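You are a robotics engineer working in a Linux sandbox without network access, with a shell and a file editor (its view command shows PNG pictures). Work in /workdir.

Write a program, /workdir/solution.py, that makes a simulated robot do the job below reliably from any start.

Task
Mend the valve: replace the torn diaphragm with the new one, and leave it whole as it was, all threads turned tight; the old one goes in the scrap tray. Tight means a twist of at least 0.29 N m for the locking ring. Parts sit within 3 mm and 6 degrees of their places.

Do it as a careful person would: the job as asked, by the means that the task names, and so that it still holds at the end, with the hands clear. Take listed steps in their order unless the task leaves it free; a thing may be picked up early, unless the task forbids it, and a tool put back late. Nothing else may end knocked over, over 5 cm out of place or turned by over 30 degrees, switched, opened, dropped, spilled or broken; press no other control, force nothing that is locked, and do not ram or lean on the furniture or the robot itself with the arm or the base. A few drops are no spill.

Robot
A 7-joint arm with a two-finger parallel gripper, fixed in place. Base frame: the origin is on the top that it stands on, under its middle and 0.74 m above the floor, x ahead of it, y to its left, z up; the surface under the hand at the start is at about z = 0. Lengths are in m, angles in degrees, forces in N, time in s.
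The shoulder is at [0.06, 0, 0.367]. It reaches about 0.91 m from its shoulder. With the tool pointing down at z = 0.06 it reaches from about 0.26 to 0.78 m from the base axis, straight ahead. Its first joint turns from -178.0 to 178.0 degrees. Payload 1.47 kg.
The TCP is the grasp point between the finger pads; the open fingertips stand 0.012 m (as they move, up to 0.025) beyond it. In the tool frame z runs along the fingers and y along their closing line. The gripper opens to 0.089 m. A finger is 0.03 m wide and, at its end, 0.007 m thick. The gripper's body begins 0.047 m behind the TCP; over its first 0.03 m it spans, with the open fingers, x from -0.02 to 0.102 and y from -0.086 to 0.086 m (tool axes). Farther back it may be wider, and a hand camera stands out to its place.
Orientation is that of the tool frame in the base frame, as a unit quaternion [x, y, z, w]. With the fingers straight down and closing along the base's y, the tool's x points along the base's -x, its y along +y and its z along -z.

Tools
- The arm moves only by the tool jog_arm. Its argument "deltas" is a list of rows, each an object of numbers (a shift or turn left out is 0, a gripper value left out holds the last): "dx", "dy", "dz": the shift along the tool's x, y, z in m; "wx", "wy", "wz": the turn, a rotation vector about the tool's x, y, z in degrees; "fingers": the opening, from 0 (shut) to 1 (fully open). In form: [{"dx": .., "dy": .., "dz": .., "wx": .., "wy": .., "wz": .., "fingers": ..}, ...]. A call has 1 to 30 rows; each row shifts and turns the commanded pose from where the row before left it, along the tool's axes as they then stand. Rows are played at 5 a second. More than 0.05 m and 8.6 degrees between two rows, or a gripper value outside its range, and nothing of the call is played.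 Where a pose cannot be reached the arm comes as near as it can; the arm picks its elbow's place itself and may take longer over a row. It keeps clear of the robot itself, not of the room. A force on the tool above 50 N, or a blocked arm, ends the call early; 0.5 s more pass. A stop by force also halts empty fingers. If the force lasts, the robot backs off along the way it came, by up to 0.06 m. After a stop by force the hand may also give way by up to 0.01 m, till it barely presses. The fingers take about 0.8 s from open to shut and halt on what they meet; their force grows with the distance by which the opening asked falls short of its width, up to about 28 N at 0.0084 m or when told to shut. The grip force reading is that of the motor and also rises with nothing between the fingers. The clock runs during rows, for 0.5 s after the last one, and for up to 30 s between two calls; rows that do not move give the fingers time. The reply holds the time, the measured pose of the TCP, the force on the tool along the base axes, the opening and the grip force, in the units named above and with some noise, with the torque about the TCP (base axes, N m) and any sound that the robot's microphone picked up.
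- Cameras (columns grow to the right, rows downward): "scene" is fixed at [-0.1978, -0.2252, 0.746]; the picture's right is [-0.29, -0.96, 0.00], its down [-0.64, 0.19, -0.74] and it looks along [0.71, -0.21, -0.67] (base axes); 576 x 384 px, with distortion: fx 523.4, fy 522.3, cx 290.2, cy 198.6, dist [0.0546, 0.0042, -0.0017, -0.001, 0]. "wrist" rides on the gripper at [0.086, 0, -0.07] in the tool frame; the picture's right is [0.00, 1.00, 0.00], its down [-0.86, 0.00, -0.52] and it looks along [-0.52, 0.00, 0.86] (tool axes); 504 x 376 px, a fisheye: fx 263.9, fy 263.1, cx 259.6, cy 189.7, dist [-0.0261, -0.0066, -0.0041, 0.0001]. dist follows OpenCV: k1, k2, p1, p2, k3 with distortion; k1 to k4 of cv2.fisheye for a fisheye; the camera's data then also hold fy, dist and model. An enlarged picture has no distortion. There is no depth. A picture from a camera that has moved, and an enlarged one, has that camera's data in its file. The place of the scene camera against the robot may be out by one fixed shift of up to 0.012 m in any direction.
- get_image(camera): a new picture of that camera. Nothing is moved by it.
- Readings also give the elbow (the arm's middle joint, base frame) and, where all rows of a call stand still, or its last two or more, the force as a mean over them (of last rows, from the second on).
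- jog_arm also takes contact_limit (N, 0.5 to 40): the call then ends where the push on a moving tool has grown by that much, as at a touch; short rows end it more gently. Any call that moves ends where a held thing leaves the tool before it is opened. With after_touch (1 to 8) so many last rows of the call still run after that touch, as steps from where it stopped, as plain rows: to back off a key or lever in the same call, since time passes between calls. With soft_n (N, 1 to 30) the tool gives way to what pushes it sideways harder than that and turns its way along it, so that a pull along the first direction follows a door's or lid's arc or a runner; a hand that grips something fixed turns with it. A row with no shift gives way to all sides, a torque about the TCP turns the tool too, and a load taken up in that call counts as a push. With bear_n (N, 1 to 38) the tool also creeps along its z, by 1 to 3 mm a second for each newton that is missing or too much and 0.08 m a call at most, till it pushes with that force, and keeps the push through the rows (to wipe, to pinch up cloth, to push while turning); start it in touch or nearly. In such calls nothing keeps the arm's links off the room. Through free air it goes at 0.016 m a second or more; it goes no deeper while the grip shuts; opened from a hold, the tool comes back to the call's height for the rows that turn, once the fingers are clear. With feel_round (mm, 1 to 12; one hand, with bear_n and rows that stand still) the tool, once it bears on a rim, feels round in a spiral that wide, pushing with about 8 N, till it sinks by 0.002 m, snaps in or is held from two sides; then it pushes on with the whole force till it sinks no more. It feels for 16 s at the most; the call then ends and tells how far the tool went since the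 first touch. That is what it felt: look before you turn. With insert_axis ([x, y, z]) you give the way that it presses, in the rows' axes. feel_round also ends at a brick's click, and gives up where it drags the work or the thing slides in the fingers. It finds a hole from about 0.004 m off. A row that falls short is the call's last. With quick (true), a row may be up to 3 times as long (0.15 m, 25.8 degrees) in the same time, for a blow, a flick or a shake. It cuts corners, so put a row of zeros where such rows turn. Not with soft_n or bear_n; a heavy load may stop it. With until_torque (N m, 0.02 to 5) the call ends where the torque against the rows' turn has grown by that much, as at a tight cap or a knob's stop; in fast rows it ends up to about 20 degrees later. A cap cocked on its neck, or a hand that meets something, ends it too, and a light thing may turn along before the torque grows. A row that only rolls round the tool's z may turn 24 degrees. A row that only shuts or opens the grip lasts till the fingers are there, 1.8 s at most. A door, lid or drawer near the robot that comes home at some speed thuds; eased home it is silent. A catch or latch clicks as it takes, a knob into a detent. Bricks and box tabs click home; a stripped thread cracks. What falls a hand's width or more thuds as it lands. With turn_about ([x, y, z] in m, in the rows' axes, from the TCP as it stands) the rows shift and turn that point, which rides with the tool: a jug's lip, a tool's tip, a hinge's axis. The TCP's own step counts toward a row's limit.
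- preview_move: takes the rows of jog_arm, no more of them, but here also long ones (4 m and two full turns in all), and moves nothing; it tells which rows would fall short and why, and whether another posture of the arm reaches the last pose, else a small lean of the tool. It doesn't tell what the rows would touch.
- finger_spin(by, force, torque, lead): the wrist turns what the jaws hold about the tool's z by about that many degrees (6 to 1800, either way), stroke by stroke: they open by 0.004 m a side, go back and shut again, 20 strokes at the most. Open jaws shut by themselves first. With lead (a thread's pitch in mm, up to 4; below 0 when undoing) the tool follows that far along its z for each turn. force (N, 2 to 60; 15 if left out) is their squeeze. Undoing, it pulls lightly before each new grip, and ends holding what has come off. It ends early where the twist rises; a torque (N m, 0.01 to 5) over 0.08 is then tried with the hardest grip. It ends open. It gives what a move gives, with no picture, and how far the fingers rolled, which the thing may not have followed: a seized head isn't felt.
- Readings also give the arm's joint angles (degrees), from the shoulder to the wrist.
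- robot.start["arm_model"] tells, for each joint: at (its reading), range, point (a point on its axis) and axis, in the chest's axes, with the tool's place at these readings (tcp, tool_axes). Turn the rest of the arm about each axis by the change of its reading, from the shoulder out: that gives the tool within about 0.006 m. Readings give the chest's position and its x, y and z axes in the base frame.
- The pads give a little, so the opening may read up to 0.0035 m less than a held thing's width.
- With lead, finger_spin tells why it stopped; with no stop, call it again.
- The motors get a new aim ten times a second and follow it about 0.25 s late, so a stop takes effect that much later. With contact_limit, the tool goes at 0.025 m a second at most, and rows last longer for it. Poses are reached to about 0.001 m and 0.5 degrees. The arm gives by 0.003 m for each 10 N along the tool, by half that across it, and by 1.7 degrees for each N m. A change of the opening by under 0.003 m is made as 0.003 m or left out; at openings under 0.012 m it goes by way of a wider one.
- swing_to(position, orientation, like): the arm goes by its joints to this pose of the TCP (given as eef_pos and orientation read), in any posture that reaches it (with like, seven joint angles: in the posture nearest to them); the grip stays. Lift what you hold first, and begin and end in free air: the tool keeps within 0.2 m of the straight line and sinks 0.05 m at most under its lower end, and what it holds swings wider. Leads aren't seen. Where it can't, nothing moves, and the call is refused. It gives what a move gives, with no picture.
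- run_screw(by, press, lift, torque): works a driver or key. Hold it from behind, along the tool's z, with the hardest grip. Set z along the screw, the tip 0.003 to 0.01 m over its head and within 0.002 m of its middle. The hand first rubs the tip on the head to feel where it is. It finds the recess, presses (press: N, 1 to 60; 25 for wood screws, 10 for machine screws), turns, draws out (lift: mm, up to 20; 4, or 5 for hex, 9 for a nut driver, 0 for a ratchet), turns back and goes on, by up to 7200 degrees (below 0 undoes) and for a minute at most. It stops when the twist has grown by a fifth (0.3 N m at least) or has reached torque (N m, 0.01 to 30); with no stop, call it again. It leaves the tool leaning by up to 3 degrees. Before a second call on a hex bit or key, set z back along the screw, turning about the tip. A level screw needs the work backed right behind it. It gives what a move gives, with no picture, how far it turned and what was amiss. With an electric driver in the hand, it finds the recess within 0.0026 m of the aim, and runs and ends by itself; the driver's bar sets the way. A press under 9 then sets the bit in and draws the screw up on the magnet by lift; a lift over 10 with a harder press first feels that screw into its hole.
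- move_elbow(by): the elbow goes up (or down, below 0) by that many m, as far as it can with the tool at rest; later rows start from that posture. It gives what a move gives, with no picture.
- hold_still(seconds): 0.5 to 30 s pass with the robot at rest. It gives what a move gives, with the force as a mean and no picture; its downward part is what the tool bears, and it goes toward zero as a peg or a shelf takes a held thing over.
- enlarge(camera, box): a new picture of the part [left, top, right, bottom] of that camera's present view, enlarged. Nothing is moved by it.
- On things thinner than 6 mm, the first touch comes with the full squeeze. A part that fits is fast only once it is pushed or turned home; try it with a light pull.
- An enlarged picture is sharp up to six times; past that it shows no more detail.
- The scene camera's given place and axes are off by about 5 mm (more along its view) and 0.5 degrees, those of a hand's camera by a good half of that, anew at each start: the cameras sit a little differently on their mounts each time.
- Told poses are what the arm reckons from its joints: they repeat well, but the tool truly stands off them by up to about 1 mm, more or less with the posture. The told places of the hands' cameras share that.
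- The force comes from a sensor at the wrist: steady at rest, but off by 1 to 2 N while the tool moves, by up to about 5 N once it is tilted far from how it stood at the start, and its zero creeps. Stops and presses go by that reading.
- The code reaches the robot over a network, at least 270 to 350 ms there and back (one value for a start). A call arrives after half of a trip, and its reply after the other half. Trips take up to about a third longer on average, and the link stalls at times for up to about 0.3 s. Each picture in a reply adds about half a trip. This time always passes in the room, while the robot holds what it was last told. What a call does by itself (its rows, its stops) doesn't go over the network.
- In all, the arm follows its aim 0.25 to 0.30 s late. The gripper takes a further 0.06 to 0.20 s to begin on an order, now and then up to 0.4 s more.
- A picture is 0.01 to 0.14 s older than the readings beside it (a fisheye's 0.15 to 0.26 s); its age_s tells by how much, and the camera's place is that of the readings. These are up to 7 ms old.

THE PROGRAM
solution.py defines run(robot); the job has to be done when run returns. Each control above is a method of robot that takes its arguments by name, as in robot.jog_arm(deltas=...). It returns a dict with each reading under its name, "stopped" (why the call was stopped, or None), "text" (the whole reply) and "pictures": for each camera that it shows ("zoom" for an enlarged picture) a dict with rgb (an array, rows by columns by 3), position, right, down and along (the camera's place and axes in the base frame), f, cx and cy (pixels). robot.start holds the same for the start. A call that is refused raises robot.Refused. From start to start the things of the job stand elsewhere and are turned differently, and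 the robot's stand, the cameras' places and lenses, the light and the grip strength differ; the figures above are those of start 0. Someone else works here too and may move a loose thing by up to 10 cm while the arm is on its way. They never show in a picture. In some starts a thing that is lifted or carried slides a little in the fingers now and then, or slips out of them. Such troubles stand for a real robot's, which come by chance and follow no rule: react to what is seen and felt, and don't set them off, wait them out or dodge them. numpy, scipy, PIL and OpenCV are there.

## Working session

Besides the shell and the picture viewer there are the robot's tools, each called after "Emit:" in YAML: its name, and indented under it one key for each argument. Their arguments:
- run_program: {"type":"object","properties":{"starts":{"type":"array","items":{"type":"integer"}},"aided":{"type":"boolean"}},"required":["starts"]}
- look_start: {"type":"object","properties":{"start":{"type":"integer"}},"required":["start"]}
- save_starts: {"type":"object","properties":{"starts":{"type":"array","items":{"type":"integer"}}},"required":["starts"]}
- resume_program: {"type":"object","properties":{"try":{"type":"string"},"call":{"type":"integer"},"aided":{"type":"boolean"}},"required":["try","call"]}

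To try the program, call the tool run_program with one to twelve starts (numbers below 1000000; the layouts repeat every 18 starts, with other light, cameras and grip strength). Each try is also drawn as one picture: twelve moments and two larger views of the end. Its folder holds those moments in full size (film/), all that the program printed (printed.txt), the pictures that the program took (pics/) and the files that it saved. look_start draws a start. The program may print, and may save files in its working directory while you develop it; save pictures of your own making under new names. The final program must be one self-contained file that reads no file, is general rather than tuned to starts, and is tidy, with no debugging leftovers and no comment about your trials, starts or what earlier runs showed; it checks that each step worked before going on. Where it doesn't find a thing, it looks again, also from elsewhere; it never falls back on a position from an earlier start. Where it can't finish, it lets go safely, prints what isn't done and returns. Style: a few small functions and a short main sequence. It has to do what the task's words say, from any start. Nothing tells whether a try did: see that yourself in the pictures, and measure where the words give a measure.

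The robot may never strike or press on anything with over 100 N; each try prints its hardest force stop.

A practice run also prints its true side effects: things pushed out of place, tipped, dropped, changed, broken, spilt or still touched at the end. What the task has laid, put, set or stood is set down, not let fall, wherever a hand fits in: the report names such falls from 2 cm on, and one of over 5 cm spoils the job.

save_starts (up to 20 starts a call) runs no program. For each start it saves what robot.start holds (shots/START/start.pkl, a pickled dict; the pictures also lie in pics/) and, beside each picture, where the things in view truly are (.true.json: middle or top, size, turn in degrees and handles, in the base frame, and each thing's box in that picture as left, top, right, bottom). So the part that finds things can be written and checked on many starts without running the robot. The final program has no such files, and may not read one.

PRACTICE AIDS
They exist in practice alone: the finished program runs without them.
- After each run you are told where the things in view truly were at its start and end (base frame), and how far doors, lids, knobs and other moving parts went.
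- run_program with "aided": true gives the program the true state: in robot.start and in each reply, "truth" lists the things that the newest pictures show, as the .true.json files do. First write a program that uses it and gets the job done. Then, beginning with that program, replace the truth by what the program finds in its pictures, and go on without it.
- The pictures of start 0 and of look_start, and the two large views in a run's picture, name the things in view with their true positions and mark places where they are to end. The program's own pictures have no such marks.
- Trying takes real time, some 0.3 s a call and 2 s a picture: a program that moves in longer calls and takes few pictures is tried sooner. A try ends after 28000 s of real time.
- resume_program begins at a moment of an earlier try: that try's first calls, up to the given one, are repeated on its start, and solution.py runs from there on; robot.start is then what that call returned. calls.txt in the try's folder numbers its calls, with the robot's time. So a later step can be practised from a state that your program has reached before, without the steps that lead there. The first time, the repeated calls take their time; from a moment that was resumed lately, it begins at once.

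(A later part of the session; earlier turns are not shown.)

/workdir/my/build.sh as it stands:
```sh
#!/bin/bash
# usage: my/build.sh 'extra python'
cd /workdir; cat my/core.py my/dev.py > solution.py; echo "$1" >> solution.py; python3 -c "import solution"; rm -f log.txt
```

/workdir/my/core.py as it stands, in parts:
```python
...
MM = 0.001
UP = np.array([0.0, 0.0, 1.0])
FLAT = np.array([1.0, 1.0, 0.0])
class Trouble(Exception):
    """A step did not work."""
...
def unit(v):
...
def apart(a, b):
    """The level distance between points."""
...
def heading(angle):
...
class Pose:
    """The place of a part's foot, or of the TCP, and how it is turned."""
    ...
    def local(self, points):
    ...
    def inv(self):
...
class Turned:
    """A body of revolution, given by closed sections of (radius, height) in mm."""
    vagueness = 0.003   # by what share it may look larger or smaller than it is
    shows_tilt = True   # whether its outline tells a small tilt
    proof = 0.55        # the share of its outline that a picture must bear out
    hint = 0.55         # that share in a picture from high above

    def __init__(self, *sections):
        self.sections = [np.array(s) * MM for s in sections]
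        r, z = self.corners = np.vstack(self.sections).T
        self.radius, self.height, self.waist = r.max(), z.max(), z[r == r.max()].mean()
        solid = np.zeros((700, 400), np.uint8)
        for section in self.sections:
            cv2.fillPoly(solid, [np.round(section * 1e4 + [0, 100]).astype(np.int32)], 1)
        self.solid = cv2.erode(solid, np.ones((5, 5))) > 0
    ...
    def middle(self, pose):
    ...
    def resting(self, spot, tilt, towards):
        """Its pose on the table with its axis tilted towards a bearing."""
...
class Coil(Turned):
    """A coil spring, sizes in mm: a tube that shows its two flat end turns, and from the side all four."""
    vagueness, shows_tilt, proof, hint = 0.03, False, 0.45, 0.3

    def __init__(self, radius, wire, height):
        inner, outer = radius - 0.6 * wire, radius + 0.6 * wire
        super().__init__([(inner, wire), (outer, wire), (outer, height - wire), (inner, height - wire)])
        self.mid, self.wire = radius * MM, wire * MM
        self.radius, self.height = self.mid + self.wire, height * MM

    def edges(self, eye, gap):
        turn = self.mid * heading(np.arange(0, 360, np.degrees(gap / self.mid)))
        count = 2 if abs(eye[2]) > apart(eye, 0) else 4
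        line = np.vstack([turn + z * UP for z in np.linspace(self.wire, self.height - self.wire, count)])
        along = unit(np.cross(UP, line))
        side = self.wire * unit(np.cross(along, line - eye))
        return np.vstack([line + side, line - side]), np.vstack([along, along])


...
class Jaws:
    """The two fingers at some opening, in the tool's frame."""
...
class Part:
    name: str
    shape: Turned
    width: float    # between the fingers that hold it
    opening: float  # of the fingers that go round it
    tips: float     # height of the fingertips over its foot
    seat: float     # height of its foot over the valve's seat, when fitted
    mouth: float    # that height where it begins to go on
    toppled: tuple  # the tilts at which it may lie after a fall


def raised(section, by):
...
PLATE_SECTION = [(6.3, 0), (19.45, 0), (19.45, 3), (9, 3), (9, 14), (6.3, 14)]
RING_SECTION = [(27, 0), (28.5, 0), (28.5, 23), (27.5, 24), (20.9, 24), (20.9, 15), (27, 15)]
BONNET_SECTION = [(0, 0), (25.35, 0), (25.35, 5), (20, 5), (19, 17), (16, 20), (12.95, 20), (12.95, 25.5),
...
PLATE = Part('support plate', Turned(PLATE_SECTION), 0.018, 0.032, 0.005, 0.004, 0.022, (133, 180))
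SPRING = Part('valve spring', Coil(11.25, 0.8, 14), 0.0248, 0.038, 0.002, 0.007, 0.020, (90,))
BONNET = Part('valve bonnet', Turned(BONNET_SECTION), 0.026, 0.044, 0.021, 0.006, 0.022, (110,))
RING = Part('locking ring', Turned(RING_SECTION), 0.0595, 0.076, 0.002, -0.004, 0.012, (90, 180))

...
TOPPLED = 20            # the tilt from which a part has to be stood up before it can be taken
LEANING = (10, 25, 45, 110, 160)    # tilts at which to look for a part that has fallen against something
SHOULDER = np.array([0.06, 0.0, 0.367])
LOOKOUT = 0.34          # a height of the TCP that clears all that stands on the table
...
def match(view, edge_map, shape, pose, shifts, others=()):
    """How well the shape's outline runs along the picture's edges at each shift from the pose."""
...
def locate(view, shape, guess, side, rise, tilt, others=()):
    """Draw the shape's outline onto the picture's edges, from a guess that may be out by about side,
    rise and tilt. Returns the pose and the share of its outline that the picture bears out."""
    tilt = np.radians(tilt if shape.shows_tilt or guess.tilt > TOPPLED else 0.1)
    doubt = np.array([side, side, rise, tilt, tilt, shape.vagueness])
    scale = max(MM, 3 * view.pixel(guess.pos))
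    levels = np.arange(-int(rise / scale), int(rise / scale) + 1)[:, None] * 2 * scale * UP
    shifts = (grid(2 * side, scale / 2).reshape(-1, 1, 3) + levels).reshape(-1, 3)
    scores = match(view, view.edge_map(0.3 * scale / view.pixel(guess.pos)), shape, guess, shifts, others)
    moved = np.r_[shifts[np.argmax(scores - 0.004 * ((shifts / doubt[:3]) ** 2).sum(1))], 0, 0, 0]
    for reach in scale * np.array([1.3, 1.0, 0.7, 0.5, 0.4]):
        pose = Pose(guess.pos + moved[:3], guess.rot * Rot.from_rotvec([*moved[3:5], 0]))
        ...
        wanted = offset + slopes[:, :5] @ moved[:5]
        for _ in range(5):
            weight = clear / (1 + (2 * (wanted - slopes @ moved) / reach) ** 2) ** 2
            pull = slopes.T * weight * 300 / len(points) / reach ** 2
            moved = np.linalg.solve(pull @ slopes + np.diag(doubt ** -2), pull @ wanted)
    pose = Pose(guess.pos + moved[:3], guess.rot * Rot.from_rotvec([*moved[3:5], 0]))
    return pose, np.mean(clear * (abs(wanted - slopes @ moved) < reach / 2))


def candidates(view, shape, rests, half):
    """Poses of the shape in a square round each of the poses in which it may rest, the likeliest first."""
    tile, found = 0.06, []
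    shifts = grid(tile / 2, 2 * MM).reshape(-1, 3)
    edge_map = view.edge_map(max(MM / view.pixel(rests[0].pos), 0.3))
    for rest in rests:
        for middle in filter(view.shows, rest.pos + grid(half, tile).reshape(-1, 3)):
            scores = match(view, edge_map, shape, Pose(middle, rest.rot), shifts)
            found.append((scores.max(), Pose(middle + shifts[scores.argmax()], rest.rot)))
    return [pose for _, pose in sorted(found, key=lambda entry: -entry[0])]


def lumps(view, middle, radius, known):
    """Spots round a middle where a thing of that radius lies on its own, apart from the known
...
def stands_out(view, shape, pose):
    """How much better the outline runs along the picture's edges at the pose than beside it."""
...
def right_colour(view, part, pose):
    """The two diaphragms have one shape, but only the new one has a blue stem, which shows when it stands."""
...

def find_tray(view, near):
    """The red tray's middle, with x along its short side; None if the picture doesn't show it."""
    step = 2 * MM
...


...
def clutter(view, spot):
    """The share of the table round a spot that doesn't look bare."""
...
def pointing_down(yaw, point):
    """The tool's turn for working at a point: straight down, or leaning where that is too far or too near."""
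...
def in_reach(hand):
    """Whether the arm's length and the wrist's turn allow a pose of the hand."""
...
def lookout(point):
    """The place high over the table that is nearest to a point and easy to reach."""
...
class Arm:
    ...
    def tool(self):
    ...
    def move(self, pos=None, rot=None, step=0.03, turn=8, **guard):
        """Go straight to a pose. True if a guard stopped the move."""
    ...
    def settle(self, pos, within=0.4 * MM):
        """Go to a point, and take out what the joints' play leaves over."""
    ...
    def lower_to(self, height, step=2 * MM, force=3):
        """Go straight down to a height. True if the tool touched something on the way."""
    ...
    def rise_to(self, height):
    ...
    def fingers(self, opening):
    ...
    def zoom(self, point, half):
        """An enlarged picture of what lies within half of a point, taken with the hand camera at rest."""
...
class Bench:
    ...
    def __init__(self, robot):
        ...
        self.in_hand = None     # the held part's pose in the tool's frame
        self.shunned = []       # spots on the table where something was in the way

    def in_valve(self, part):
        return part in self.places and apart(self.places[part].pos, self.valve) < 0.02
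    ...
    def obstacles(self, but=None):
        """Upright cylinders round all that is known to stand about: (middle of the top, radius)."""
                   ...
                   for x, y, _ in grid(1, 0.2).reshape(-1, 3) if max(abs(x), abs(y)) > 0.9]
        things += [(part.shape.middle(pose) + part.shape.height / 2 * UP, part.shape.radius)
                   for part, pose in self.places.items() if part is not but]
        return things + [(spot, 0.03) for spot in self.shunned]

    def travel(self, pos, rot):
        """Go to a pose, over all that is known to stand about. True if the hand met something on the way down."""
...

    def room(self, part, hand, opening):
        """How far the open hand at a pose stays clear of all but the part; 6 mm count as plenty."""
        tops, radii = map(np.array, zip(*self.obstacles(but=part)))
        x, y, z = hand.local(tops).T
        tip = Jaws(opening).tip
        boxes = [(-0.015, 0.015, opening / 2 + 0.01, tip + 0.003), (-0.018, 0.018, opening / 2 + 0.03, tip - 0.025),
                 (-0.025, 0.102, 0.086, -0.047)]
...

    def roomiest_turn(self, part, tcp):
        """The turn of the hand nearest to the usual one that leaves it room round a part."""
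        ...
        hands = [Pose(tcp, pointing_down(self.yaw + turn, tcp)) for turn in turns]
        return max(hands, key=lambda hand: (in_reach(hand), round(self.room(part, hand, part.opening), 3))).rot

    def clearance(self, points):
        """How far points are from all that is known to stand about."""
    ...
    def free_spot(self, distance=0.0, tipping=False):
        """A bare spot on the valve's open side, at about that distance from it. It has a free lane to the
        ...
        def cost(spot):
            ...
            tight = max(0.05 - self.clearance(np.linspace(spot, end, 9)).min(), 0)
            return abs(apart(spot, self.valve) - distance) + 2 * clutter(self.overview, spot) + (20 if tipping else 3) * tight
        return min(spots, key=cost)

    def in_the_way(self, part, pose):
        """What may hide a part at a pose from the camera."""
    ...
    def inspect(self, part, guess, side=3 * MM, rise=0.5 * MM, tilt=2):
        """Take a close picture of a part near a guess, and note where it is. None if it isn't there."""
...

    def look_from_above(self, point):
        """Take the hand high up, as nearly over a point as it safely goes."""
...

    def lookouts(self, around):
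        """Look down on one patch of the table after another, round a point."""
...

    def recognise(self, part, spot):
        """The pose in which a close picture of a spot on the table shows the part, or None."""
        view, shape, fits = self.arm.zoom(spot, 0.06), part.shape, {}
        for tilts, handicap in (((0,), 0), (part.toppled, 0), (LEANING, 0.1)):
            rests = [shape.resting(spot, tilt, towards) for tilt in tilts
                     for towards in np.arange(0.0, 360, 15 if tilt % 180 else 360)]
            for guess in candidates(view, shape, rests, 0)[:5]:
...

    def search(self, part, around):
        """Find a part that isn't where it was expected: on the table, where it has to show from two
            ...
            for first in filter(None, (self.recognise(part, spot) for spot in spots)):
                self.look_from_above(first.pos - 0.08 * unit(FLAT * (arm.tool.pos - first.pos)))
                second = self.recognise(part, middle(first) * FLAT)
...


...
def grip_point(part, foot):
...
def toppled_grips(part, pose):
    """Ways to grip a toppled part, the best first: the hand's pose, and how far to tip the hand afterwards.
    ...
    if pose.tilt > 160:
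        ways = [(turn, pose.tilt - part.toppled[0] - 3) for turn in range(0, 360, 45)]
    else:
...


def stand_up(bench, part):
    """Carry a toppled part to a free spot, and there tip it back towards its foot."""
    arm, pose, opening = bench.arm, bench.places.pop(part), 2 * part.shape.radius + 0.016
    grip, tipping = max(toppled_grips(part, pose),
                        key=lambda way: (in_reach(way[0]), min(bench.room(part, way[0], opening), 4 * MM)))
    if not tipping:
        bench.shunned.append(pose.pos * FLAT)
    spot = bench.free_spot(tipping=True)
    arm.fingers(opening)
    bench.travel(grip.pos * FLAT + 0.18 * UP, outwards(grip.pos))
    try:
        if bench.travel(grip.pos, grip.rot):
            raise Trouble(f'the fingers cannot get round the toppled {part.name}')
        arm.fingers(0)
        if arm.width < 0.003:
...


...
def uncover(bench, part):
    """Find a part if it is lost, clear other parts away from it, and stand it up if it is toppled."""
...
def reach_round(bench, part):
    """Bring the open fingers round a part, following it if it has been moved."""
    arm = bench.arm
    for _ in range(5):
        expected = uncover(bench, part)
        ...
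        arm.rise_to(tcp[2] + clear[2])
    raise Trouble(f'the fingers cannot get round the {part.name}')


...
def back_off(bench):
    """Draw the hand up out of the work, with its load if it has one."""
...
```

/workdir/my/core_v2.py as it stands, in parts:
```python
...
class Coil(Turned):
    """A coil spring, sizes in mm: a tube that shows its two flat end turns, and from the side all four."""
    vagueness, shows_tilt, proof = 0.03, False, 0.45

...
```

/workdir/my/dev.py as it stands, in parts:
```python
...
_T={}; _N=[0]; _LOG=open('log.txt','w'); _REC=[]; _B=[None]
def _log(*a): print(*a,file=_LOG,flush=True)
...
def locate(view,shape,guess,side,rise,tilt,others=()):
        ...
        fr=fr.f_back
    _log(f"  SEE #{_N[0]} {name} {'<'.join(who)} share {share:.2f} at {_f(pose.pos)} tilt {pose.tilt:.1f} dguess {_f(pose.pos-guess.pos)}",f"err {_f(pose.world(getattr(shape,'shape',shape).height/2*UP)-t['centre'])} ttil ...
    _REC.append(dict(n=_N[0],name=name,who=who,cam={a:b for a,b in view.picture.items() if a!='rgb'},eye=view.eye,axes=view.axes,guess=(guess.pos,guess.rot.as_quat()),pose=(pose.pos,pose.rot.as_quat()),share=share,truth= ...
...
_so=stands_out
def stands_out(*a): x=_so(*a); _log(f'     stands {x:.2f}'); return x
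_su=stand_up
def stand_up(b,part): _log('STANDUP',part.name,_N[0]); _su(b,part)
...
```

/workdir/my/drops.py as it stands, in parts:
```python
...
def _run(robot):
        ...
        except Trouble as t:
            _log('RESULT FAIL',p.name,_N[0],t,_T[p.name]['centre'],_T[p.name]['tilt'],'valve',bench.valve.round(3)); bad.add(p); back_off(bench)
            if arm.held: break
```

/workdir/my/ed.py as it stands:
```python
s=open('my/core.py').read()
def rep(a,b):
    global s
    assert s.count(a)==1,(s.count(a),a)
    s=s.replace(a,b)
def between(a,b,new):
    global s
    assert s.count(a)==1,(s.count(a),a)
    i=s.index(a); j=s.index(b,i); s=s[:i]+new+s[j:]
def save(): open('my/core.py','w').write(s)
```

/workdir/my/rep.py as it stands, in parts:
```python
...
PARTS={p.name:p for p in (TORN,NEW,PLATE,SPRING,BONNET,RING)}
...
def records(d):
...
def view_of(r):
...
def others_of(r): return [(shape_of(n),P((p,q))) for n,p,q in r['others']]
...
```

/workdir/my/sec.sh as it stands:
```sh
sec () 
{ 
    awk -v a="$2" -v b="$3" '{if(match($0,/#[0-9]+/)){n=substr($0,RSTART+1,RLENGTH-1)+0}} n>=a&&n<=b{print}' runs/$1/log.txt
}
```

View /workdir/my/t.png

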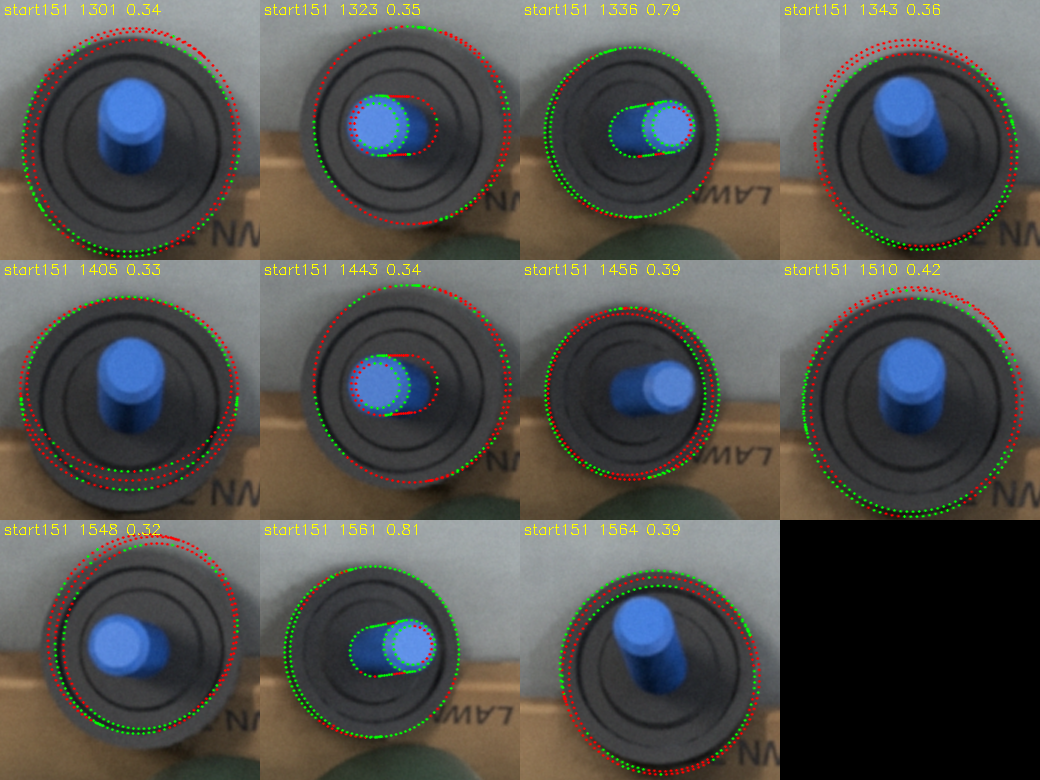

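```bash
cd /workdir; python3 - <<'E'
exec(open('my/ed.py').read())
between("    def recognise(self","    def search(self",'''    def recognise(self, part, spot):
        """The pose in which a close picture of a spot on the table shows the part, or None."""
        pose = lying_pose(self.arm.zoom(spot, 0.06), part, spot, self.in_the_way(part, Pose(spot)))
        return pose if pose and self.clearance(part.shape.middle(pose)) > -0.005 else None

''')
rep('''def find_tray(view, near):''','''def lying_pose(view, part, spot, others):
    """How the part stands, lies or leans near a spot on the table; None if the picture doesn't show it there."""
    shape, fits = part.shape, {}
    handicaps = {tilt: 0.2 for tilt in LEANING if shape.shows_tilt} | {tilt: 0 for tilt in part.toppled} | {0: 0.1}
    for tilt, handicap in handicaps.items():
        rests = [shape.resting(spot, tilt, towards) for towards in np.arange(0.0, 360, 15 if tilt % 180 else 360)]
        for guess in candidates(view, shape, rests, 0)[:2 if handicap else 4]:
            pose, share = locate(view, shape, guess, 2 * MM, 2 * MM, 8 if tilt else 1, others)
            contrast = stands_out(view, shape, pose)
            if share > part.hint and contrast > 0.18 and right_colour(view, part, pose):
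                fits[pose] = share + contrast - handicap
    return max(fits, key=fits.get, default=None)


def find_tray(view, near):''')
rep("LEANING = (10, 25, 45, 110, 160)    # tilts at which to look for a part that has fallen against something",
    "LEANING = (10, 20, 30, 40, 55, 70, 85, 100, 115, 150, 165)  # tilts of a part that has fallen against something")
rep("    hint = 0.55         # that share in a picture from high above\n","")
rep("vagueness, shows_tilt, proof, hint = 0.03, False, 0.45, 0.3","vagueness, shows_tilt, proof = 0.03, False, 0.45")
rep("    toppled: tuple  # the tilts at which it may lie after a fall\n","    toppled: tuple  # the tilts at which it may lie after a fall\n    hint: float = 0.55  # the share of its outline that a picture from high above must bear out\n")
rep("0.020, (90,))","0.020, (90,), 0.3)")
rep("0.012, (90, 180))","0.012, (90, 180), 0.4)")
rep("RING_SECTION = [(27, 0), (28.5, 0), (28.5, 23), (27.5, 24), (20.9, 24), (20.9, 15), (27, 15)]","RING_SECTION = [(26.5, 0), (28.5, 0), (28.5, 23), (27.5, 24), (20.9, 24), (20.9, 15), (26.5, 15)]")
# shunned spots only count in free_spot
rep("""        things += [(part.shape.middle(pose) + part.shape.height / 2 * UP, part.shape.radius)
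                   for part, pose in self.places.items() if part is not but]
        return things + [(spot, 0.03) for spot in self.shunned]
""","""        return things + [(part.shape.middle(pose) + part.shape.height / 2 * UP, part.shape.radius)
                         for part, pose in self.places.items() if part is not but]
""")
rep("""            return abs(apart(spot, self.valve) - distance) + 2 * clutter(self.overview, spot) + (20 if tipping else 3) * tight
""","""            bad = 2 * clutter(self.overview, spot) + sum(apart(spot, other) < 0.07 for other in self.shunned)
            return abs(apart(spot, self.valve) - distance) + (20 if tipping else 3) * tight + bad
""")
rep("""        self.shunned = []       # spots on the table where something was in the way
""","""        self.shunned = []       # spots on the table where something was in the way
        self.blocked = []       # poses of the hand that it could not get down to
""")
rep('''        tops, radii = map(np.array, zip(*self.obstacles(but=part)))
        x, y, z = hand.local(tops).T''','''        if any(apart(hand.pos, other.pos) < 0.004 and (hand.rot * other.rot.inv()).magnitude() < 0.3
               for other in self.blocked):
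            return -1
        tops, radii = map(np.array, zip(*self.obstacles(but=part)))
        x, y, z = hand.local(tops).T''')
rep("""        if bench.travel(grip.pos, grip.rot):
""","""        if bench.travel(grip.pos, grip.rot):
            bench.blocked.append(grip)
""")
rep("2 * part.shape.radius + 0.016\n","2 * part.shape.radius + 0.012\n")
rep("ways = [(turn, pose.tilt - part.toppled[0] - 3) for turn in range(0, 360, 45)]","ways = [(turn, 180 - part.toppled[0]) for turn in range(0, 360, 45)]")
between("    for _ in range(5):\n        expected = uncover","    raise Trouble(f'the fingers cannot get round the {part.name}')",'''    for _ in range(5):
        expected = uncover(bench, part)
        tcp = grip_point(part, expected.pos)
        clear = (part.shape.height - part.tips + 0.012 + 0.025 * (part is RING and bench.in_valve(part))) * UP
        if abs(arm.width - opening) > 0.003:
            arm.fingers(opening)
        blocked = bench.travel(tcp + clear, bench.roomiest_turn(part, tcp))
        pose = None if blocked else bench.inspect(part, expected, side=5 * MM)
        if pose is None:
            bench.search(part, expected.pos)
            continue
        tcp = grip_point(part, pose.pos + (bench.valve - pose.pos) * FLAT / 2 * bench.in_valve(part))
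        arm.settle(tcp + clear)
        if arm.lower_to(tcp[2], step=4 * MM):
            bench.blocked.append(arm.aim)
            opening = part.width + 0.008
        elif bench.inspect(part, pose) and apart(bench.places[part].pos, pose.pos) < 1.5 * MM:
            arm.settle(tcp)
            return
        arm.rise_to(tcp[2] + clear[2])
''')
rep('''following it if it has been moved."""
    arm = bench.arm
''','''following it if it has been moved."""
    arm, opening = bench.arm, part.opening
''')
rep("round(self.room(part, hand, part.opening), 3)","round(self.room(part, hand), 3)")
rep("def room(self, part, hand, opening):","def room(self, part, hand):")
rep("        tip = Jaws(opening).tip\n        boxes = [(-0.015, 0.015, opening / 2 + 0.01, tip + 0.003), (-0.018, 0.018, opening / 2 + 0.03, tip - 0.025),",
    "        half, tip = self.arm.width / 2, Jaws(self.arm.width).tip\n        boxes = [(-0.015, 0.015, half + 0.01, tip + 0.003), (-0.018, 0.018, half + 0.03, tip - 0.025),")
rep("""    grip, tipping = max(toppled_grips(part, pose),
                        key=lambda way: (in_reach(way[0]), min(bench.room(part, way[0], opening), 4 * MM)))
""","""    arm.fingers(opening)
    grip, tipping = max(toppled_grips(part, pose),
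                        key=lambda way: (in_reach(way[0]), min(bench.room(part, way[0]), 4 * MM)))
""")
rep("""    spot = bench.free_spot(tipping=True)
    arm.fingers(opening)
""","""    spot = bench.free_spot(tipping=True)
""")
between("    def look_from_above","    def lookouts",'''    def look_from_above(self, *points):
        """Take the hand high up, as nearly over a point as it safely goes; of several, over the farthest."""
        back = heading(self.yaw)
        places = [lookout(point - max((point - self.valve) @ back - 0.1, 0) * back) for point in points]
        pos = max(places, key=lambda place: apart(place, self.arm.tool.pos))
        self.arm.rise_to(LOOKOUT)
        self.arm.move(pos, pointing_down(self.yaw, pos))

''')
rep("self.look_from_above(first.pos - 0.08 * unit(FLAT * (arm.tool.pos - first.pos)))","self.look_from_above(*(first.pos + 0.08 * heading(np.arange(0.0, 360, 45))))")
save()
E
cat > my/t23.py <<'E'
from rep import *
import re,time,collections
from multiprocessing import Pool
def work(d):
    R={}
    for r in records(d):
        if r['who'][0] in('recognise','lying_pose'): R.setdefault(r['n'],r)
    out=[]; cnt=collections.Counter()
    for l in open(d+'/log.txt'):
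        m=re.match(r'  RECOG (\w+ \w+) (\d+) \[(.*?)\] true (.*)',l)
        if not m or int(m[2]) not in R: continue
        r=R[int(m[2])]; t=r['truth']; key=(m[1],round(t['tilt']/10)); cnt[key]+=1
        if t['centre'][2]>0.05 or cnt[key]>(3 if t['tilt']==0 else 6): continue
        part=PARTS[m[1]]; t0=time.time(); p=lying_pose(view_of(r),part,np.array(m[3].split(),float)*MM,others_of(r))
        out.append((m[1],round(t['tilt']/10)*10,f"{p.tilt:.0f}/{np.linalg.norm(part.shape.middle(p)-t['centre'])*1000:.0f}" if p else '-'+('' if m[4]=='none' else '!'),time.time()-t0))
    return out
if __name__=='__main__':
    cv2.setNumThreads(1)
    O=sum(Pool(2).map(work,sys.argv[1:]),[]); G=collections.defaultdict(list)
    for o in O: G[o[:2]].append(o[2])
    for k in sorted(G): print(k,' '.join(G[k]))
    print('time',np.mean([o[3] for o in O]))
E
OMP_NUM_THREADS=1 timeout 570 python3 my/t23.py runs/030*
```

```text
('locking ring', 0) 0/1 0/1 0/1 0/0 0/1 0/0 0/0
('locking ring', 180) 180/0 - 178/1 180/1 180/1 - 180/0 1/1 180/0 1/1 180/0 1/1
('new diaphragm', 0) 0/1 0/1 0/2 0/1 0/1 0/1 0/1 0/1 0/1 0/1 0/1 0/1 0/1 0/1 -
('new diaphragm', 30) 32/0 32/1 32/1 32/0 32/0 32/1
('new diaphragm', 130) 131/1 131/2 131/1 131/2 131/1 131/1 132/1 132/1 132/2 132/1 131/1 131/1 131/1 131/1
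('support plate', 0) 0/1 0/1 0/2 0/1 0/1 0/1 0/1 0/0 0/0 0/1 0/1 0/1 0/1 0/1 0/1
('support plate', 130) 134/1 134/1 134/2 134/2 134/1 134/1 134/1 134/1 134/1 134/1 134/2 134/1
('support plate', 140) 135/1 135/1 135/1 135/1 135/1 135/1 178/9 175/9 136/1 136/1
('support plate', 180) 179/1 180/1 177/1 175/1 176/1 175/1 177/1 175/1
('valve bonnet', 0) 0/1 0/0 0/1 0/1 0/1 0/1 0/1 0/1
('valve bonnet', 90) - 87/1 - 87/1 - 87/1
('valve bonnet', 110) 110/1 110/1 - 110/1 110/1 110/0 110/1 110/0
('valve spring', 0) 0/1 0/1 0/3 0/1 0/1 0/1 0/1 0/2 0/1 0/1 0/1 0/1 0/1 0/2 0/2
('valve spring', 30) 0/5 0/6
('valve spring', 90) 89/4 89/2 89/1 91/1 89/2 92/1 90/2 93/3 90/2 89/1 90/0 90/1
('valve spring', 180) 0/1 0/1 0/1 0/1
time 4.009858804863769
```

```bash
cd /workdir; sed -i 's/0.012, (90, 180), 0.4)/0.012, (90, 180), 0.36)/' my/core.py; cat > my/dsum.sh <<'E'
#!/bin/bash
for d in "$@"; do echo "== $d ok $(grep -c 'RESULT ok' $d/log.txt)"; grep -E "INJECT|RESULT|FOUND|STANDUP|TROUBLE" $d/log.txt | grep -v slipped | awk '/^INJECT/{buf=$0; n=0; next} /^RESULT ok/{if(n>5) print "long " substr(buf,8); buf=""; next} /^RESULT FAIL/{print "FAIL " buf; print "     " $0; buf=""; next} {n++; s=$0; sub(/(valve|support|new|locking) [a-z]+ /,"",s); if(s ~ /^FOUND/) sub(/\[[^]]*\] /,"",s); sub(/bearing -?[0-9]+ /,"",s); if(n<=6) buf=buf " | " s}' | cut -c1-480; done
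E
chmod +x my/dsum.sh; python3 - <<'E'
s=open('/workdir/my/dev.py').read()
s=s.replace("    _log(f\"  SEE #","    if who[0]=='lying_pose' and share<0.3: return pose,share\n    _log(f\"  SEE #",1)
s=s.replace("def stands_out(*a): x=_so(*a); _log(f'     stands {x:.2f}'); return x\n","")
open('/workdir/my/dev.py','w').write(s)
s=open('/workdir/my/drops.py').read()
s=s.replace("bad.add(p); back_off(bench)","bad.add(p); back_off(bench); bench.places.setdefault(p,Pose(np.array(_T[p.name]['centre'])*FLAT))")
open('/workdir/my/drops.py','w').write(s)
E
my/build.sh "$(cat my/drops.py)"; python3 -m pyflakes my/core.py 2>&1 | head
```

```text
python3.13: No module named pyflakes
```

Emit:
run_program:
  starts: [153,154,155,156,157,158]
  aided: true

```text
start 153: the program ran to its end; ended at 4905 s after 2486 calls; force stops 0; side effects: none; picture: runs/031_start153/film.png
truly, at the start (base frame, m): new diaphragm middle [0.354, -0.369, 0.011], turned -10.0 degrees; valve bonnet middle [0.41, -0.198, 0.093], turned -45.0 degrees; locking ring middle [0.41, -0.198, 0.074], turned -45.0 degrees; valve scrap top [0.622, -0.339, 0.004], turned -45.0 degrees; leaflet middle [0.468, 0.032, 0.133], turned -56.0 degrees
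truly, at the end (base frame, m): new diaphragm middle [0.437, -0.44, 0.011], turned 25.0 degrees; support plate middle [0.293, -0.332, 0.007], turned -171.0 degrees; valve spring middle [0.418, -0.258, 0.021], turned -59.0 degrees; valve bonnet middle [0.422, -0.528, 0.021], turned -30.0 degrees; locking ring middle [0.357, -0.487, 0.029], turned -145.0 degrees; torn diaphragm middle [0.626, -0.338, 0.015], turned -45.0 degrees; valve scrap top [0.622, -0.34, 0.004], turned -45.0 degrees; scrap tray middle [0.622, -0.34, 0.012], turned -45.0 degrees; leaflet middle [0.468, 0.032, 0.133], turned -56.0 degrees
Trying again, as the new diaphragm cannot be got at.
Trying again, as the new diaphragm cannot be got at.
Trying again, as the fingers cannot get round the valve spring.
Trying again, as the fingers cannot get round the valve spring.
Trying again, as the fingers missed the toppled support plate.
Trying again, as the locking ring cannot be found.
Trying again, as the locking ring cannot be found.
Trying again, as the valve spring cannot be found.
Trying again, as the valve spring cannot be found.

start 154: the program ran to its end; ended at 1684 s after 886 calls; force stops 0; side effects: none; picture: runs/031_start154/film.png
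truly, at the start (base frame, m): new diaphragm middle [0.415, -0.479, 0.011], turned 57.0 degrees; valve bonnet middle [0.339, -0.269, 0.093], turned -45.0 degrees; locking ring middle [0.339, -0.269, 0.074], turned -45.0 degrees; valve scrap top [0.551, -0.41, 0.004], turned -45.0 degrees; leaflet middle [0.533, -0.099, 0.133], turned -44.0 degrees
truly, at the end (base frame, m): new diaphragm middle [0.145, -0.315, 0.011], turned 116.0 degrees; support plate middle [0.224, -0.242, 0.011], turned 60.0 degrees; valve spring middle [0.293, -0.42, 0.007], turned 72.0 degrees; valve bonnet middle [0.205, -0.39, 0.021], turned -33.0 degrees; locking ring middle [0.325, -0.509, 0.012], turned 110.0 degrees; torn diaphragm middle [0.555, -0.408, 0.015], turned -45.0 degrees; valve scrap top [0.552, -0.41, 0.004], turned -45.0 degrees; scrap tray middle [0.552, -0.41, 0.012], turned -45.0 degrees; leaflet middle [0.533, -0.099, 0.133], turned -44.0 degrees
Trying again, as the fingers cannot get round the toppled support plate.
Trying again, as the fingers cannot get round the toppled support plate.

start 155: the program ran to its end; ended at 2849 s after 1540 calls; force stops 0; side effects: none; picture: runs/031_start155/film.png
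truly, at the start (base frame, m): new diaphragm middle [0.499, -0.44, 0.011], turned -176.0 degrees; valve bonnet middle [0.481, -0.269, 0.093], turned -45.0 degrees; locking ring middle [0.481, -0.269, 0.074], turned -45.0 degrees; valve scrap top [0.693, -0.41, 0.004], turned -45.0 degrees
truly, at the end (base frame, m): new diaphragm middle [0.466, -0.509, 0.011], turned -134.0 degrees; support plate middle [0.392, -0.36, 0.007], turned -136.0 degrees; valve spring middle [0.391, -0.451, 0.007], turned -13.0 degrees; valve bonnet middle [0.633, -0.447, 0.018], turned 20.0 degrees; locking ring middle [0.257, -0.328, 0.012], turned 21.0 degrees; torn diaphragm middle [0.671, -0.399, 0.015], turned -48.0 degrees; valve scrap top [0.694, -0.41, 0.004], turned -45.0 degrees; scrap tray middle [0.694, -0.41, 0.012], turned -45.0 degrees; leaflet middle [0.614, -0.038, 0.133], turned -58.0 degrees
Trying again, as the valve bonnet cannot be found.
Trying again, as the valve bonnet cannot be found.

start 156: the program ran to its end; ended at 2104 s after 1305 calls; force stops 0; side effects: none; picture: runs/031_start156/film.png
truly, at the start (base frame, m): new diaphragm middle [0.356, -0.394, 0.011], turned 122.0 degrees; valve bonnet middle [0.375, -0.163, 0.093], turned -45.0 degrees; locking ring middle [0.375, -0.163, 0.074], turned -45.0 degrees; valve scrap top [0.587, -0.304, 0.004], turned -45.0 degrees; leaflet middle [0.591, -0.045, 0.133], turned -44.0 degrees
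truly, at the end (base frame, m): new diaphragm middle [0.435, -0.523, 0.011], turned -36.0 degrees; support plate middle [0.42, -0.418, 0.007], turned 39.0 degrees; valve spring middle [0.178, -0.296, 0.007], turned -84.0 degrees; valve bonnet middle [0.255, -0.238, 0.021], turned -43.0 degrees; locking ring middle [0.285, -0.329, 0.012], turned 61.0 degrees; torn diaphragm middle [0.59, -0.304, 0.015], turned -45.0 degrees; valve scrap top [0.587, -0.304, 0.004], turned -45.0 degrees; scrap tray middle [0.587, -0.304, 0.012], turned -45.0 degrees; leaflet middle [0.591, -0.045, 0.133], turned -44.0 degrees

start 157: the program ran to its end; ended at 2244 s after 1296 calls; force stops 0; side effects: none; picture: runs/031_start157/film.png
truly, at the start (base frame, m): new diaphragm middle [0.416, -0.19, 0.011], turned -90.0 degrees; valve bonnet middle [0.304, -0.233, 0.093], turned -45.0 degrees; locking ring middle [0.304, -0.233, 0.074], turned -45.0 degrees; valve scrap top [0.516, -0.375, 0.004], turned -45.0 degrees; scrap tray middle [0.516, -0.375, 0.012], turned -45.0 degrees
truly, at the end (base frame, m): new diaphragm middle [0.396, -0.224, 0.011], turned 60.0 degrees; support plate middle [0.317, -0.534, 0.007], turned 101.0 degrees; valve spring middle [0.348, -0.46, 0.007], turned -179.0 degrees; valve bonnet middle [0.184, -0.369, 0.021], turned -35.0 degrees; locking ring middle [0.272, -0.385, 0.012], turned 45.0 degrees; torn diaphragm middle [0.52, -0.373, 0.015], turned -45.0 degrees; valve scrap top [0.516, -0.375, 0.004], turned -45.0 degrees; scrap tray middle [0.516, -0.375, 0.012], turned -45.0 degrees
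Trying again, as the fingers cannot get round the toppled new diaphragm.
Trying again, as the fingers cannot get round the toppled new diaphragm.

start 158: the program ran to its end; ended at 2030 s after 1076 calls; force stops 0; side effects: none; picture: runs/031_start158/film.png
truly, at the start (base frame, m): new diaphragm middle [0.362, -0.36, 0.011], turned -131.0 degrees; valve bonnet middle [0.41, -0.198, 0.093], turned -45.0 degrees; locking ring middle [0.41, -0.198, 0.074], turned -45.0 degrees; valve scrap top [0.563, -0.305, 0.004], turned 52.0 degrees; leaflet middle [0.654, -0.085, 0.133], turned -41.0 degrees; clay plant pot middle [0.276, 0.375, 0.07], turned -115.0 degrees
truly, at the end (base frame, m): new diaphragm middle [0.439, -0.543, 0.011], turned -122.0 degrees; support plate middle [0.454, -0.437, 0.007], turned -129.0 degrees; valve spring middle [0.53, -0.382, 0.007], turned -163.0 degrees; valve bonnet middle [0.365, -0.437, 0.021], turned -42.0 degrees; locking ring middle [0.245, -0.287, 0.012], turned 106.0 degrees; torn diaphragm middle [0.57, -0.307, 0.015], turned -44.0 degrees; valve scrap top [0.568, -0.31, 0.004], turned 52.0 degrees; scrap tray middle [0.568, -0.31, 0.012], turned 52.0 degrees; leaflet middle [0.654, -0.085, 0.133], turned -41.0 degrees
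Trying again, as the fingers cannot get round the valve spring.
Trying again, as the fingers cannot get round the valve spring.
Trying again, as the support plate cannot be got at.
Trying again, as the arm was stopped: stopped in row 5: the held thing left the tool; the commanded pose is now the measured one.
Trying again, as the arm does not reach there.
Trying again, as the support plate slipped out of the fingers.
```

```bash
cd /workdir; my/dsum.sh runs/031*
```

```text
== runs/031_start153 ok 7
long support plate dist 0.156 call 322 | FOUND 335 tilt 180 err [0.9 0.2 0.5] true [0.428, -0.396, 0.007] 180 | FOUND 382 tilt 179 err [0.5 0.9 0.3] true [0.428, -0.396, 0.007] 180 | STANDUP 382 | FOUND 414 tilt 134 err [0.1 -0.0 1.2] true [0.298, -0.437, 0.011] 134 | STANDUP 414 | FOUND 442 tilt 0 err [0.7 0.3 0.6] true [0.293, -0.43, 0.007] 0
FAIL INJECT new diaphragm dist 0.054 call 492 | FOUND 507 tilt 131 err [1.0 0.1 -0.7] true [0.379, -0.267, 0.011] 131 | STANDUP 507 | FOUND 531 tilt 131 err [1.1 -0.2 -0.9] true [0.381, -0.365, 0.011] 131 | STANDUP 531 | FOUND 589 tilt 131 err [0.6 1.4 -0.7] true [0.3, -0.403, 0.011] 131 | STANDUP 589
     RESULT FAIL new diaphragm 1034 the new diaphragm cannot be got at [0.392, -0.375, 0.011] 131 valve [ 0.41  -0.198  0.066]
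long valve spring dist 0.219 call 1050 | FOUND 1061 tilt 0 err [0.9 2.7 -3.4] true [0.368, -0.436, 0.01] 166 | FOUND 1107 tilt 0 err [-0.1 1.6 -3.8] true [0.368, -0.436, 0.01] 167 | FOUND 1165 tilt 0 err [-0.7 3.0 -2.8] true [0.368, -0.437, 0.009] 167 | TROUBLE 1165 the fingers cannot get round the valve spring | FOUND 1208 tilt 0 err [-0.1 2.0 -2.8] true [0.368, -0.437, 0.009] 168 | FOUND 1220 tilt 0 err [0.1 1.4 -2.8] true [0.368, -0.437, 0.009] 168
long support plate dist 0.06 call 1317 | FOUND 1330 tilt 171 err [-20.7 257.8 1.3] true [0.44, -0.543, 0.007] 0 | STANDUP 1330 | TROUBLE 1337 the fingers missed the toppled support plate | FOUND 1357 tilt 180 err [13.5 175.3 0.5] true [0.44, -0.543, 0.007] 0 | STANDUP 1357 | FOUND 1381 tilt 136 err [-143.6 49.4 4.6] true [0.44, -0.543, 0.007] 0
FAIL INJECT locking ring dist 0.118 call 1539 | FOUND 1554 tilt 177 err [131.1 5.7 1.5] true [0.23, -0.256, 0.012] 0 | STANDUP 1554 | TROUBLE 1653 the cannot be found | NOTFOUND 1653  true [0.23, -0.256, 0.012] 0 | TROUBLE 1732 the cannot be found | NOTFOUND 1732  true [0.23, -0.256, 0.012] 0
     RESULT FAIL locking ring 1816 the locking ring cannot be found [0.23, -0.256, 0.012] 0 valve [ 0.41  -0.198  0.066]
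FAIL INJECT valve spring dist 0.067 call 1841 | TROUBLE 1984 the cannot be found | NOTFOUND 1984  true [0.418, -0.258, 0.021] 0 | TROUBLE 2096 the cannot be found | NOTFOUND 2096  true [0.418, -0.258, 0.021] 0 | TROUBLE 2268 the cannot be found | NOTFOUND 2268  true [0.418, -0.258, 0.021] 0
     RESULT FAIL valve spring 2268 the valve spring cannot be found [0.418, -0.258, 0.021] 0 valve [ 0.41  -0.198  0.066]
== runs/031_start154 ok 8
FAIL INJECT support plate dist 0.083 call 276 | FOUND 287 tilt 134 err [-0.1 -0.5 0.7] true [0.224, -0.242, 0.011] 134 | STANDUP 287 | TROUBLE 293 the fingers cannot get round the toppled support plate | FOUND 305 tilt 134 err [-0.3 -0.6 0.5] true [0.224, -0.242, 0.011] 134 | STANDUP 305 | TROUBLE 311 the fingers cannot get round the toppled support plate
     RESULT FAIL support plate 332 the fingers cannot get round the toppled support plate [0.224, -0.242, 0.011] 134 valve [ 0.339 -0.269  0.066]
== runs/031_start155 ok 11
FAIL INJECT valve bonnet dist 0.138 call 698 | TROUBLE 793 the cannot be found | NOTFOUND 793  true [0.633, -0.447, 0.018] 109 | TROUBLE 882 the cannot be found | NOTFOUND 882  true [0.633, -0.447, 0.018] 109 | TROUBLE 963 the cannot be found | NOTFOUND 963  true [0.633, -0.447, 0.018] 109
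     RESULT FAIL valve bonnet 963 the valve bonnet cannot be found [0.633, -0.447, 0.018] 109 valve [ 0.481 -0.269  0.066]
== runs/031_start156 ok 12
== runs/031_start157 ok 10
FAIL INJECT new diaphragm dist 0.088 call 477 | FOUND 502 tilt 131 err [0.2 0.0 -0.3] true [0.396, -0.224, 0.011] 132 | STANDUP 502 | TROUBLE 508 the fingers cannot get round the toppled new diaphragm | FOUND 534 tilt 131 err [0.5 -0.1 -0.2] true [0.396, -0.224, 0.011] 132 | STANDUP 534 | TROUBLE 540 the fingers cannot get round the toppled new diaphragm
     RESULT FAIL new diaphragm 565 the fingers cannot get round the toppled new diaphragm [0.396, -0.224, 0.011] 132 valve [ 0.304 -0.233  0.066]
long support plate dist 0.232 call 1133 | FOUND 1144 tilt 180 err [-24.0 56.7 -103.7] true [0.304, -0.534, 0.111] 0 | FOUND 1196 tilt 180 err [-24.1 56.3 -103.6] true [0.304, -0.534, 0.111] 0 | STANDUP 1196 | FOUND 1228 tilt 134 err [0.1 -0.1 0.3] true [0.293, -0.564, 0.011] 134 | STANDUP 1228 | FOUND 1260 tilt 0 err [1.1 -0.0 0.7] true [0.291, -0.555, 0.007] 0
== runs/031_start158 ok 5
FAIL INJECT valve spring dist 0.149 call 241 | FOUND 256 tilt 0 err [0.5 0.7 -0.9] true [0.53, -0.382, 0.007] 0 | TROUBLE 316 the fingers cannot get round the valve spring | TROUBLE 369 the fingers cannot get round the valve spring | TROUBLE 418 the fingers cannot get round the valve spring
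     RESULT FAIL valve spring 418 the fingers cannot get round the valve spring [0.53, -0.382, 0.007] 0 valve [ 0.41  -0.198  0.066]
long support plate dist 0.062 call 438 | FOUND 449 tilt 134 err [0.5 0.0 0.7] true [0.423, -0.324, 0.011] 134 | STANDUP 449 | FOUND 473 tilt 134 err [-0.4 -0.1 0.3] true [0.326, -0.5, 0.011] 134 | STANDUP 473 | FOUND 501 tilt 134 err [0.1 -0.3 0.4] true [0.288, -0.42, 0.011] 134 | STANDUP 501
FAIL INJECT support plate dist 0.224 call 984 | FOUND 995 tilt 180 err [0.4 -0.1 0.3] true [0.471, -0.44, 0.007] 180 | STANDUP 995 | FOUND 1019 tilt 134 err [0.7 0.8 0.6] true [0.359, -0.344, 0.011] 134 | STANDUP 1019 | TROUBLE 1031 the arm does not reach there | FOUND 1043 tilt 0 err [-0.2 0.8 0.6] true [0.353, -0.332, 0.007] 0
     RESULT FAIL support plate 1074 the arm does not reach there [0.454, -0.437, 0.007] 0 valve [ 0.41  -0.198  0.066]
FAIL 
     RESULT FAIL new diaphragm 1076 the arm does not reach there [0.439, -0.543, 0.011] 0 valve [ 0.41  -0.198  0.066]
```

```bash
cd /workdir; . my/sec.sh; sec 031_start158 1020 1076 | grep -v -E "SEE|zoom" | cut -c1-260; echo; sec 031_start158 257 300 | grep -E "STOP|SEE" | cut -c1-150 | head -14
```

```text
   #1020 t1916.8 1  p[413.2 -397.6 339.5] w51.2 F[0.2, -0.2, 0.1] M0.05  
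   #1021 t1920.3 12  p[361.9 -343.6 340.0] w51.2 F[0.3, -0.4, 0.0] M0.05  
   #1022 t1926.8 14 contact_limit=5 p[361.1 -343.7 199.5] w51.2 F[0.1, -0.3, -0.2] M0.04  
   #1023 t1928.4 2 contact_limit=5 p[360.4 -343.7 179.8] w51.2 F[0.4, -0.4, 0.1] M0.04  
   #1024 t1929.9 3  p[360.1 -343.4 179.9] w51.2 F[0.7, -0.5, 0.1] M0.03  
   #1025 t1936.7 15 contact_limit=5 p[360.8 -343.3 31.7] w51.2 F[0.4, -0.1, 0.2] M0.05  
   #1026 t1938.7 1  p[360.9 -343.0 31.7] w38.9 F[0.2, -0.1, 0.4] M0.04  
   #1027 t1941.0 7  p[361.4 -343.4 160.1] w38.9 F[0.2, -0.4, -0.4] M0.03  
      MOVED support plate [360.0 -342.0 4.0]->[361.0 -343.0 132.0] tilt 134
   #1028 t1942.4 3  p[360.8 -343.3 159.9] w38.9 F[0.2, 0.1, -0.3] M0.04  
      MOVED support plate [361.0 -343.0 132.0]->[364.0 -346.0 133.0] tilt 120
   #1029 t1943.5 1  p[350.9 -333.9 159.9] w38.9 F[-0.5, -0.6, -0.4] M0.03  
      MOVED support plate [364.0 -346.0 133.0]->[354.0 -337.0 132.0] tilt 120
   #1030 t1945.7 7  p[350.9 -333.7 79.6] w38.9 F[0.1, -0.1, 0.4] M0.04  
      MOVED support plate [354.0 -337.0 132.0]->[365.0 -347.0 64.0] tilt 65
   #1031 t1950.0 22 contact_limit=4 p[350.8 -334.0 35.2] w38.9 F[0.4, -0.1, 0.1] M0.01  NOTE out of reach, approached as far as the arm can: row 17 (row 17: joint 1, 5 at its end (1 is at the shoulder); short by 0.005 m and 0.0 degrees)
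      MOVED support plate [365.0 -347.0 64.0]->[364.0 -347.0 20.0] tilt 66
TROUBLE 1031 the arm does not reach there
   #1032 t1951.2 1  p[350.7 -334.0 35.2] w50.4 F[0.4, 0.1, 0.2] M0.0  
      MOVED support plate [364.0 -347.0 20.0]->[353.0 -332.0 0.0] tilt 0
   #1033 t1953.5 7  p[350.4 -332.7 159.6] w50.4 F[0.0, -0.1, -0.1] M0.04  
   #1034 t1955.8 7  p[350.1 -333.2 160.1] w50.4 F[0.9, -0.2, 0.2] M0.04  
SEARCH support plate 1034
   #1035 t1958.4 9  p[349.9 -333.3 339.9] w50.4 F[0.1, -0.3, 0.1] M0.04  
   #1036 t1961.7 12  p[348.9 -332.2 339.8] w50.4 F[0.0, -0.1, -0.1] M0.04  
  RECOG support plate 1040 [352.0 -325.3 0.0] true -> tilt 0 err [0.0 0.0 0.2]
   #1041 t1970.9 3  p[432.4 -330.8 339.3] w50.4 F[0.0, -0.3, -0.1] M0.05  
  RECOG support plate 1043 [353.0 -332.0 0.0] true -> tilt 0 err [-0.2 0.8 0.6]
FOUND support plate 1043 [352.8 -331.2 0.6] tilt 0 bearing -66 err [-0.2 0.8 0.6] true [0.353, -0.332, 0.007] 0
   #1044 t1977.8 1  p[432.0 -330.7 339.3] w31.6 F[-0.1, -0.3, -0.1] M0.04  
   #1045 t1979.3 3  p[351.3 -329.4 339.6] w31.6 F[0.7, -0.4, -0.2] M0.04  
   #1046 t1985.7 14 contact_limit=5 p[351.8 -330.5 199.0] w31.6 F[0.5, -0.5, 0.1] M0.06  
   #1047 t1992.5 15 contact_limit=5 p[352.4 -330.0 52.7] w31.6 F[0.3, 0.0, 0.4] M0.06  
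   #1050 t1995.4 1  p[352.4 -331.2 52.4] w31.6 F[0.4, -0.1, 0.3] M0.05  
   #1051 t1996.5 1  p[352.8 -332.1 51.4] w31.6 F[0.1, -0.4, -0.3] M0.04  
   #1052 t1997.5 1  p[351.9 -332.2 51.4] w31.6 F[0.1, -0.4, 0.1] M0.05  
   #1053 t1998.6 1  p[352.0 -332.2 51.4] w31.6 F[0.3, -0.3, 0.0] M0.05  
   #1054 t1999.7 1  p[353.1 -332.9 52.3] w31.6 F[0.1, -0.2, 0.0] M0.04  
   #1055 t2000.7 1  p[351.8 -332.3 52.1] w31.6 F[0.2, -0.3, 0.3] M0.04  
   #1056 t2001.9 1  p[352.8 -331.9 52.0] w31.6 F[0.0, 0.1, 0.0] M0.04  
   #1057 t2004.0 6 contact_limit=3 p[353.0 -332.4 30.5] w31.6 F[0.2, -0.6, 0.0] M0.04  
   #1060 t2006.8 1  p[352.8 -331.4 30.8] w31.6 F[0.2, -0.4, -0.1] M0.05  
   #1061 t2007.9 1  p[351.6 -331.9 31.0] w31.6 F[0.1, 0.1, 0.2] M0.04  
   #1062 t2008.9 1  p[352.1 -332.8 30.6] w31.6 F[0.3, -0.2, 0.2] M0.05  
   #1063 t2010.0 1  p[353.2 -332.5 30.7] w31.6 F[0.5, 0.1, 0.1] M0.04  
   #1064 t2011.0 1  p[353.0 -332.6 30.7] w31.6 F[0.4, -0.1, 0.2] M0.05  
   #1065 t2012.1 1  p[351.9 -331.7 30.8] w31.6 F[0.4, -0.3, 0.1] M0.04  
   #1066 t2013.2 1  p[352.1 -332.9 31.6] w31.6 F[0.3, -0.4, -0.1] M0.04  
   #1067 t2014.6 1  p[352.3 -332.8 31.5] w17.6 F[0.1, -0.3, -0.1] M0.04  
   #1068 t2016.1 1  p[352.5 -332.4 40.2] w17.6 F[0.1, -0.4, 0.0] M0.05  
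   #1069 t2018.6 8  p[351.9 -332.4 119.3] w17.6 F[0.2, -0.6, 0.0] M0.04  
   #1070 t2020.4 5  p[454.0 -438.8 119.7] w17.6 F[0.4, -0.3, 0.3] M0.04  
   #1071 t2022.4 8 contact_limit=5 p[454.1 -437.9 88.4] w0.0 F[0.3, -0.1, 0.0] M0.05 STOP NOTE stopped in row 4: the held thing left the tool; the commanded pose is now the measured one
TROUBLE 1071 the support plate slipped out of the fingers
   #1072 t2023.9 1  p[453.9 -437.9 88.2] w16.0 F[0.3, -0.2, 0.0] M0.04  
   #1073 t2025.6 4  p[453.9 -437.3 150.0] w16.0 F[0.2, -0.3, -0.2] M0.04  
SEARCH support plate 1073
   #1074 t2027.8 10  p[454.6 -436.9 276.7] w16.0 F[0.3, 0.0, 0.3] M0.05  NOTE out of reach, approached as far as the arm can: row 7 (row 7: joint 1 at its end (1 is at the shoulder); short by 0.006 m and 0.0 degrees)
TROUBLE 1074 the arm does not reach there
NOTFOUND support plate 1074  true [0.454, -0.437, 0.007] 0
RESULT FAIL support plate 1074 the arm does not reach there [0.454, -0.437, 0.007] 0 valve [ 0.41  -0.198  0.066]
   #1075 t2029.1 1  p[454.4 -437.0 276.9] w28.0 F[0.2, 0.0, 0.1] M0.04  
   #1076 t2030.2 4  p[454.4 -437.0 276.9] w28.0 F[0.6, 0.1, -0.1] M0.04  NOTE out of reach, approached as far as the arm can: row 1 (row 1: joint 1 at its end (1 is at the shoulder); short by 0.027 m and 0.0 degrees)
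TROUBLE 1076 the arm does not reach there
RESULT FAIL new diaphragm 1076 the arm does not reach there [0.439, -0.543, 0.011] 0 valve [ 0.41  -0.198  0.066]
END 1076

  SEE #262 valve spring reach_round<take share 0.77 at [530.5 -381.6 -0.9] tilt 0.0 dguess [0.0 -0.3 0.0] err [0.5 0.4 -0.9] ttilt 0
   #270 t454.1 7 contact_limit=3 p[530.9 -381.0 48.4] w38.1 F[-0.2, 0.5, 0.7] M0.01 STOP 
  SEE #277 valve spring reach_round<take share 0.71 at [530.5 -381.4 -0.9] tilt 0.0 dguess [0.0 0.2 -0.0] err [0.5 0.6 -0.9] ttilt 0
   #285 t473.6 7 contact_limit=3 p[530.3 -380.7 48.7] w33.3 F[-0.4, 0.7, 0.7] M0.01 STOP 
  SEE #291 valve spring reach_round<take share 0.67 at [530.9 -381.6 -0.9] tilt 0.0 dguess [0.4 -0.2 -0.0] err [0.9 0.4 -0.9] ttilt 0
   #299 t492.0 7 contact_limit=3 p[530.9 -382.1 48.7] w32.8 F[-0.3, 0.6, 0.1] M0.01 STOP 
```

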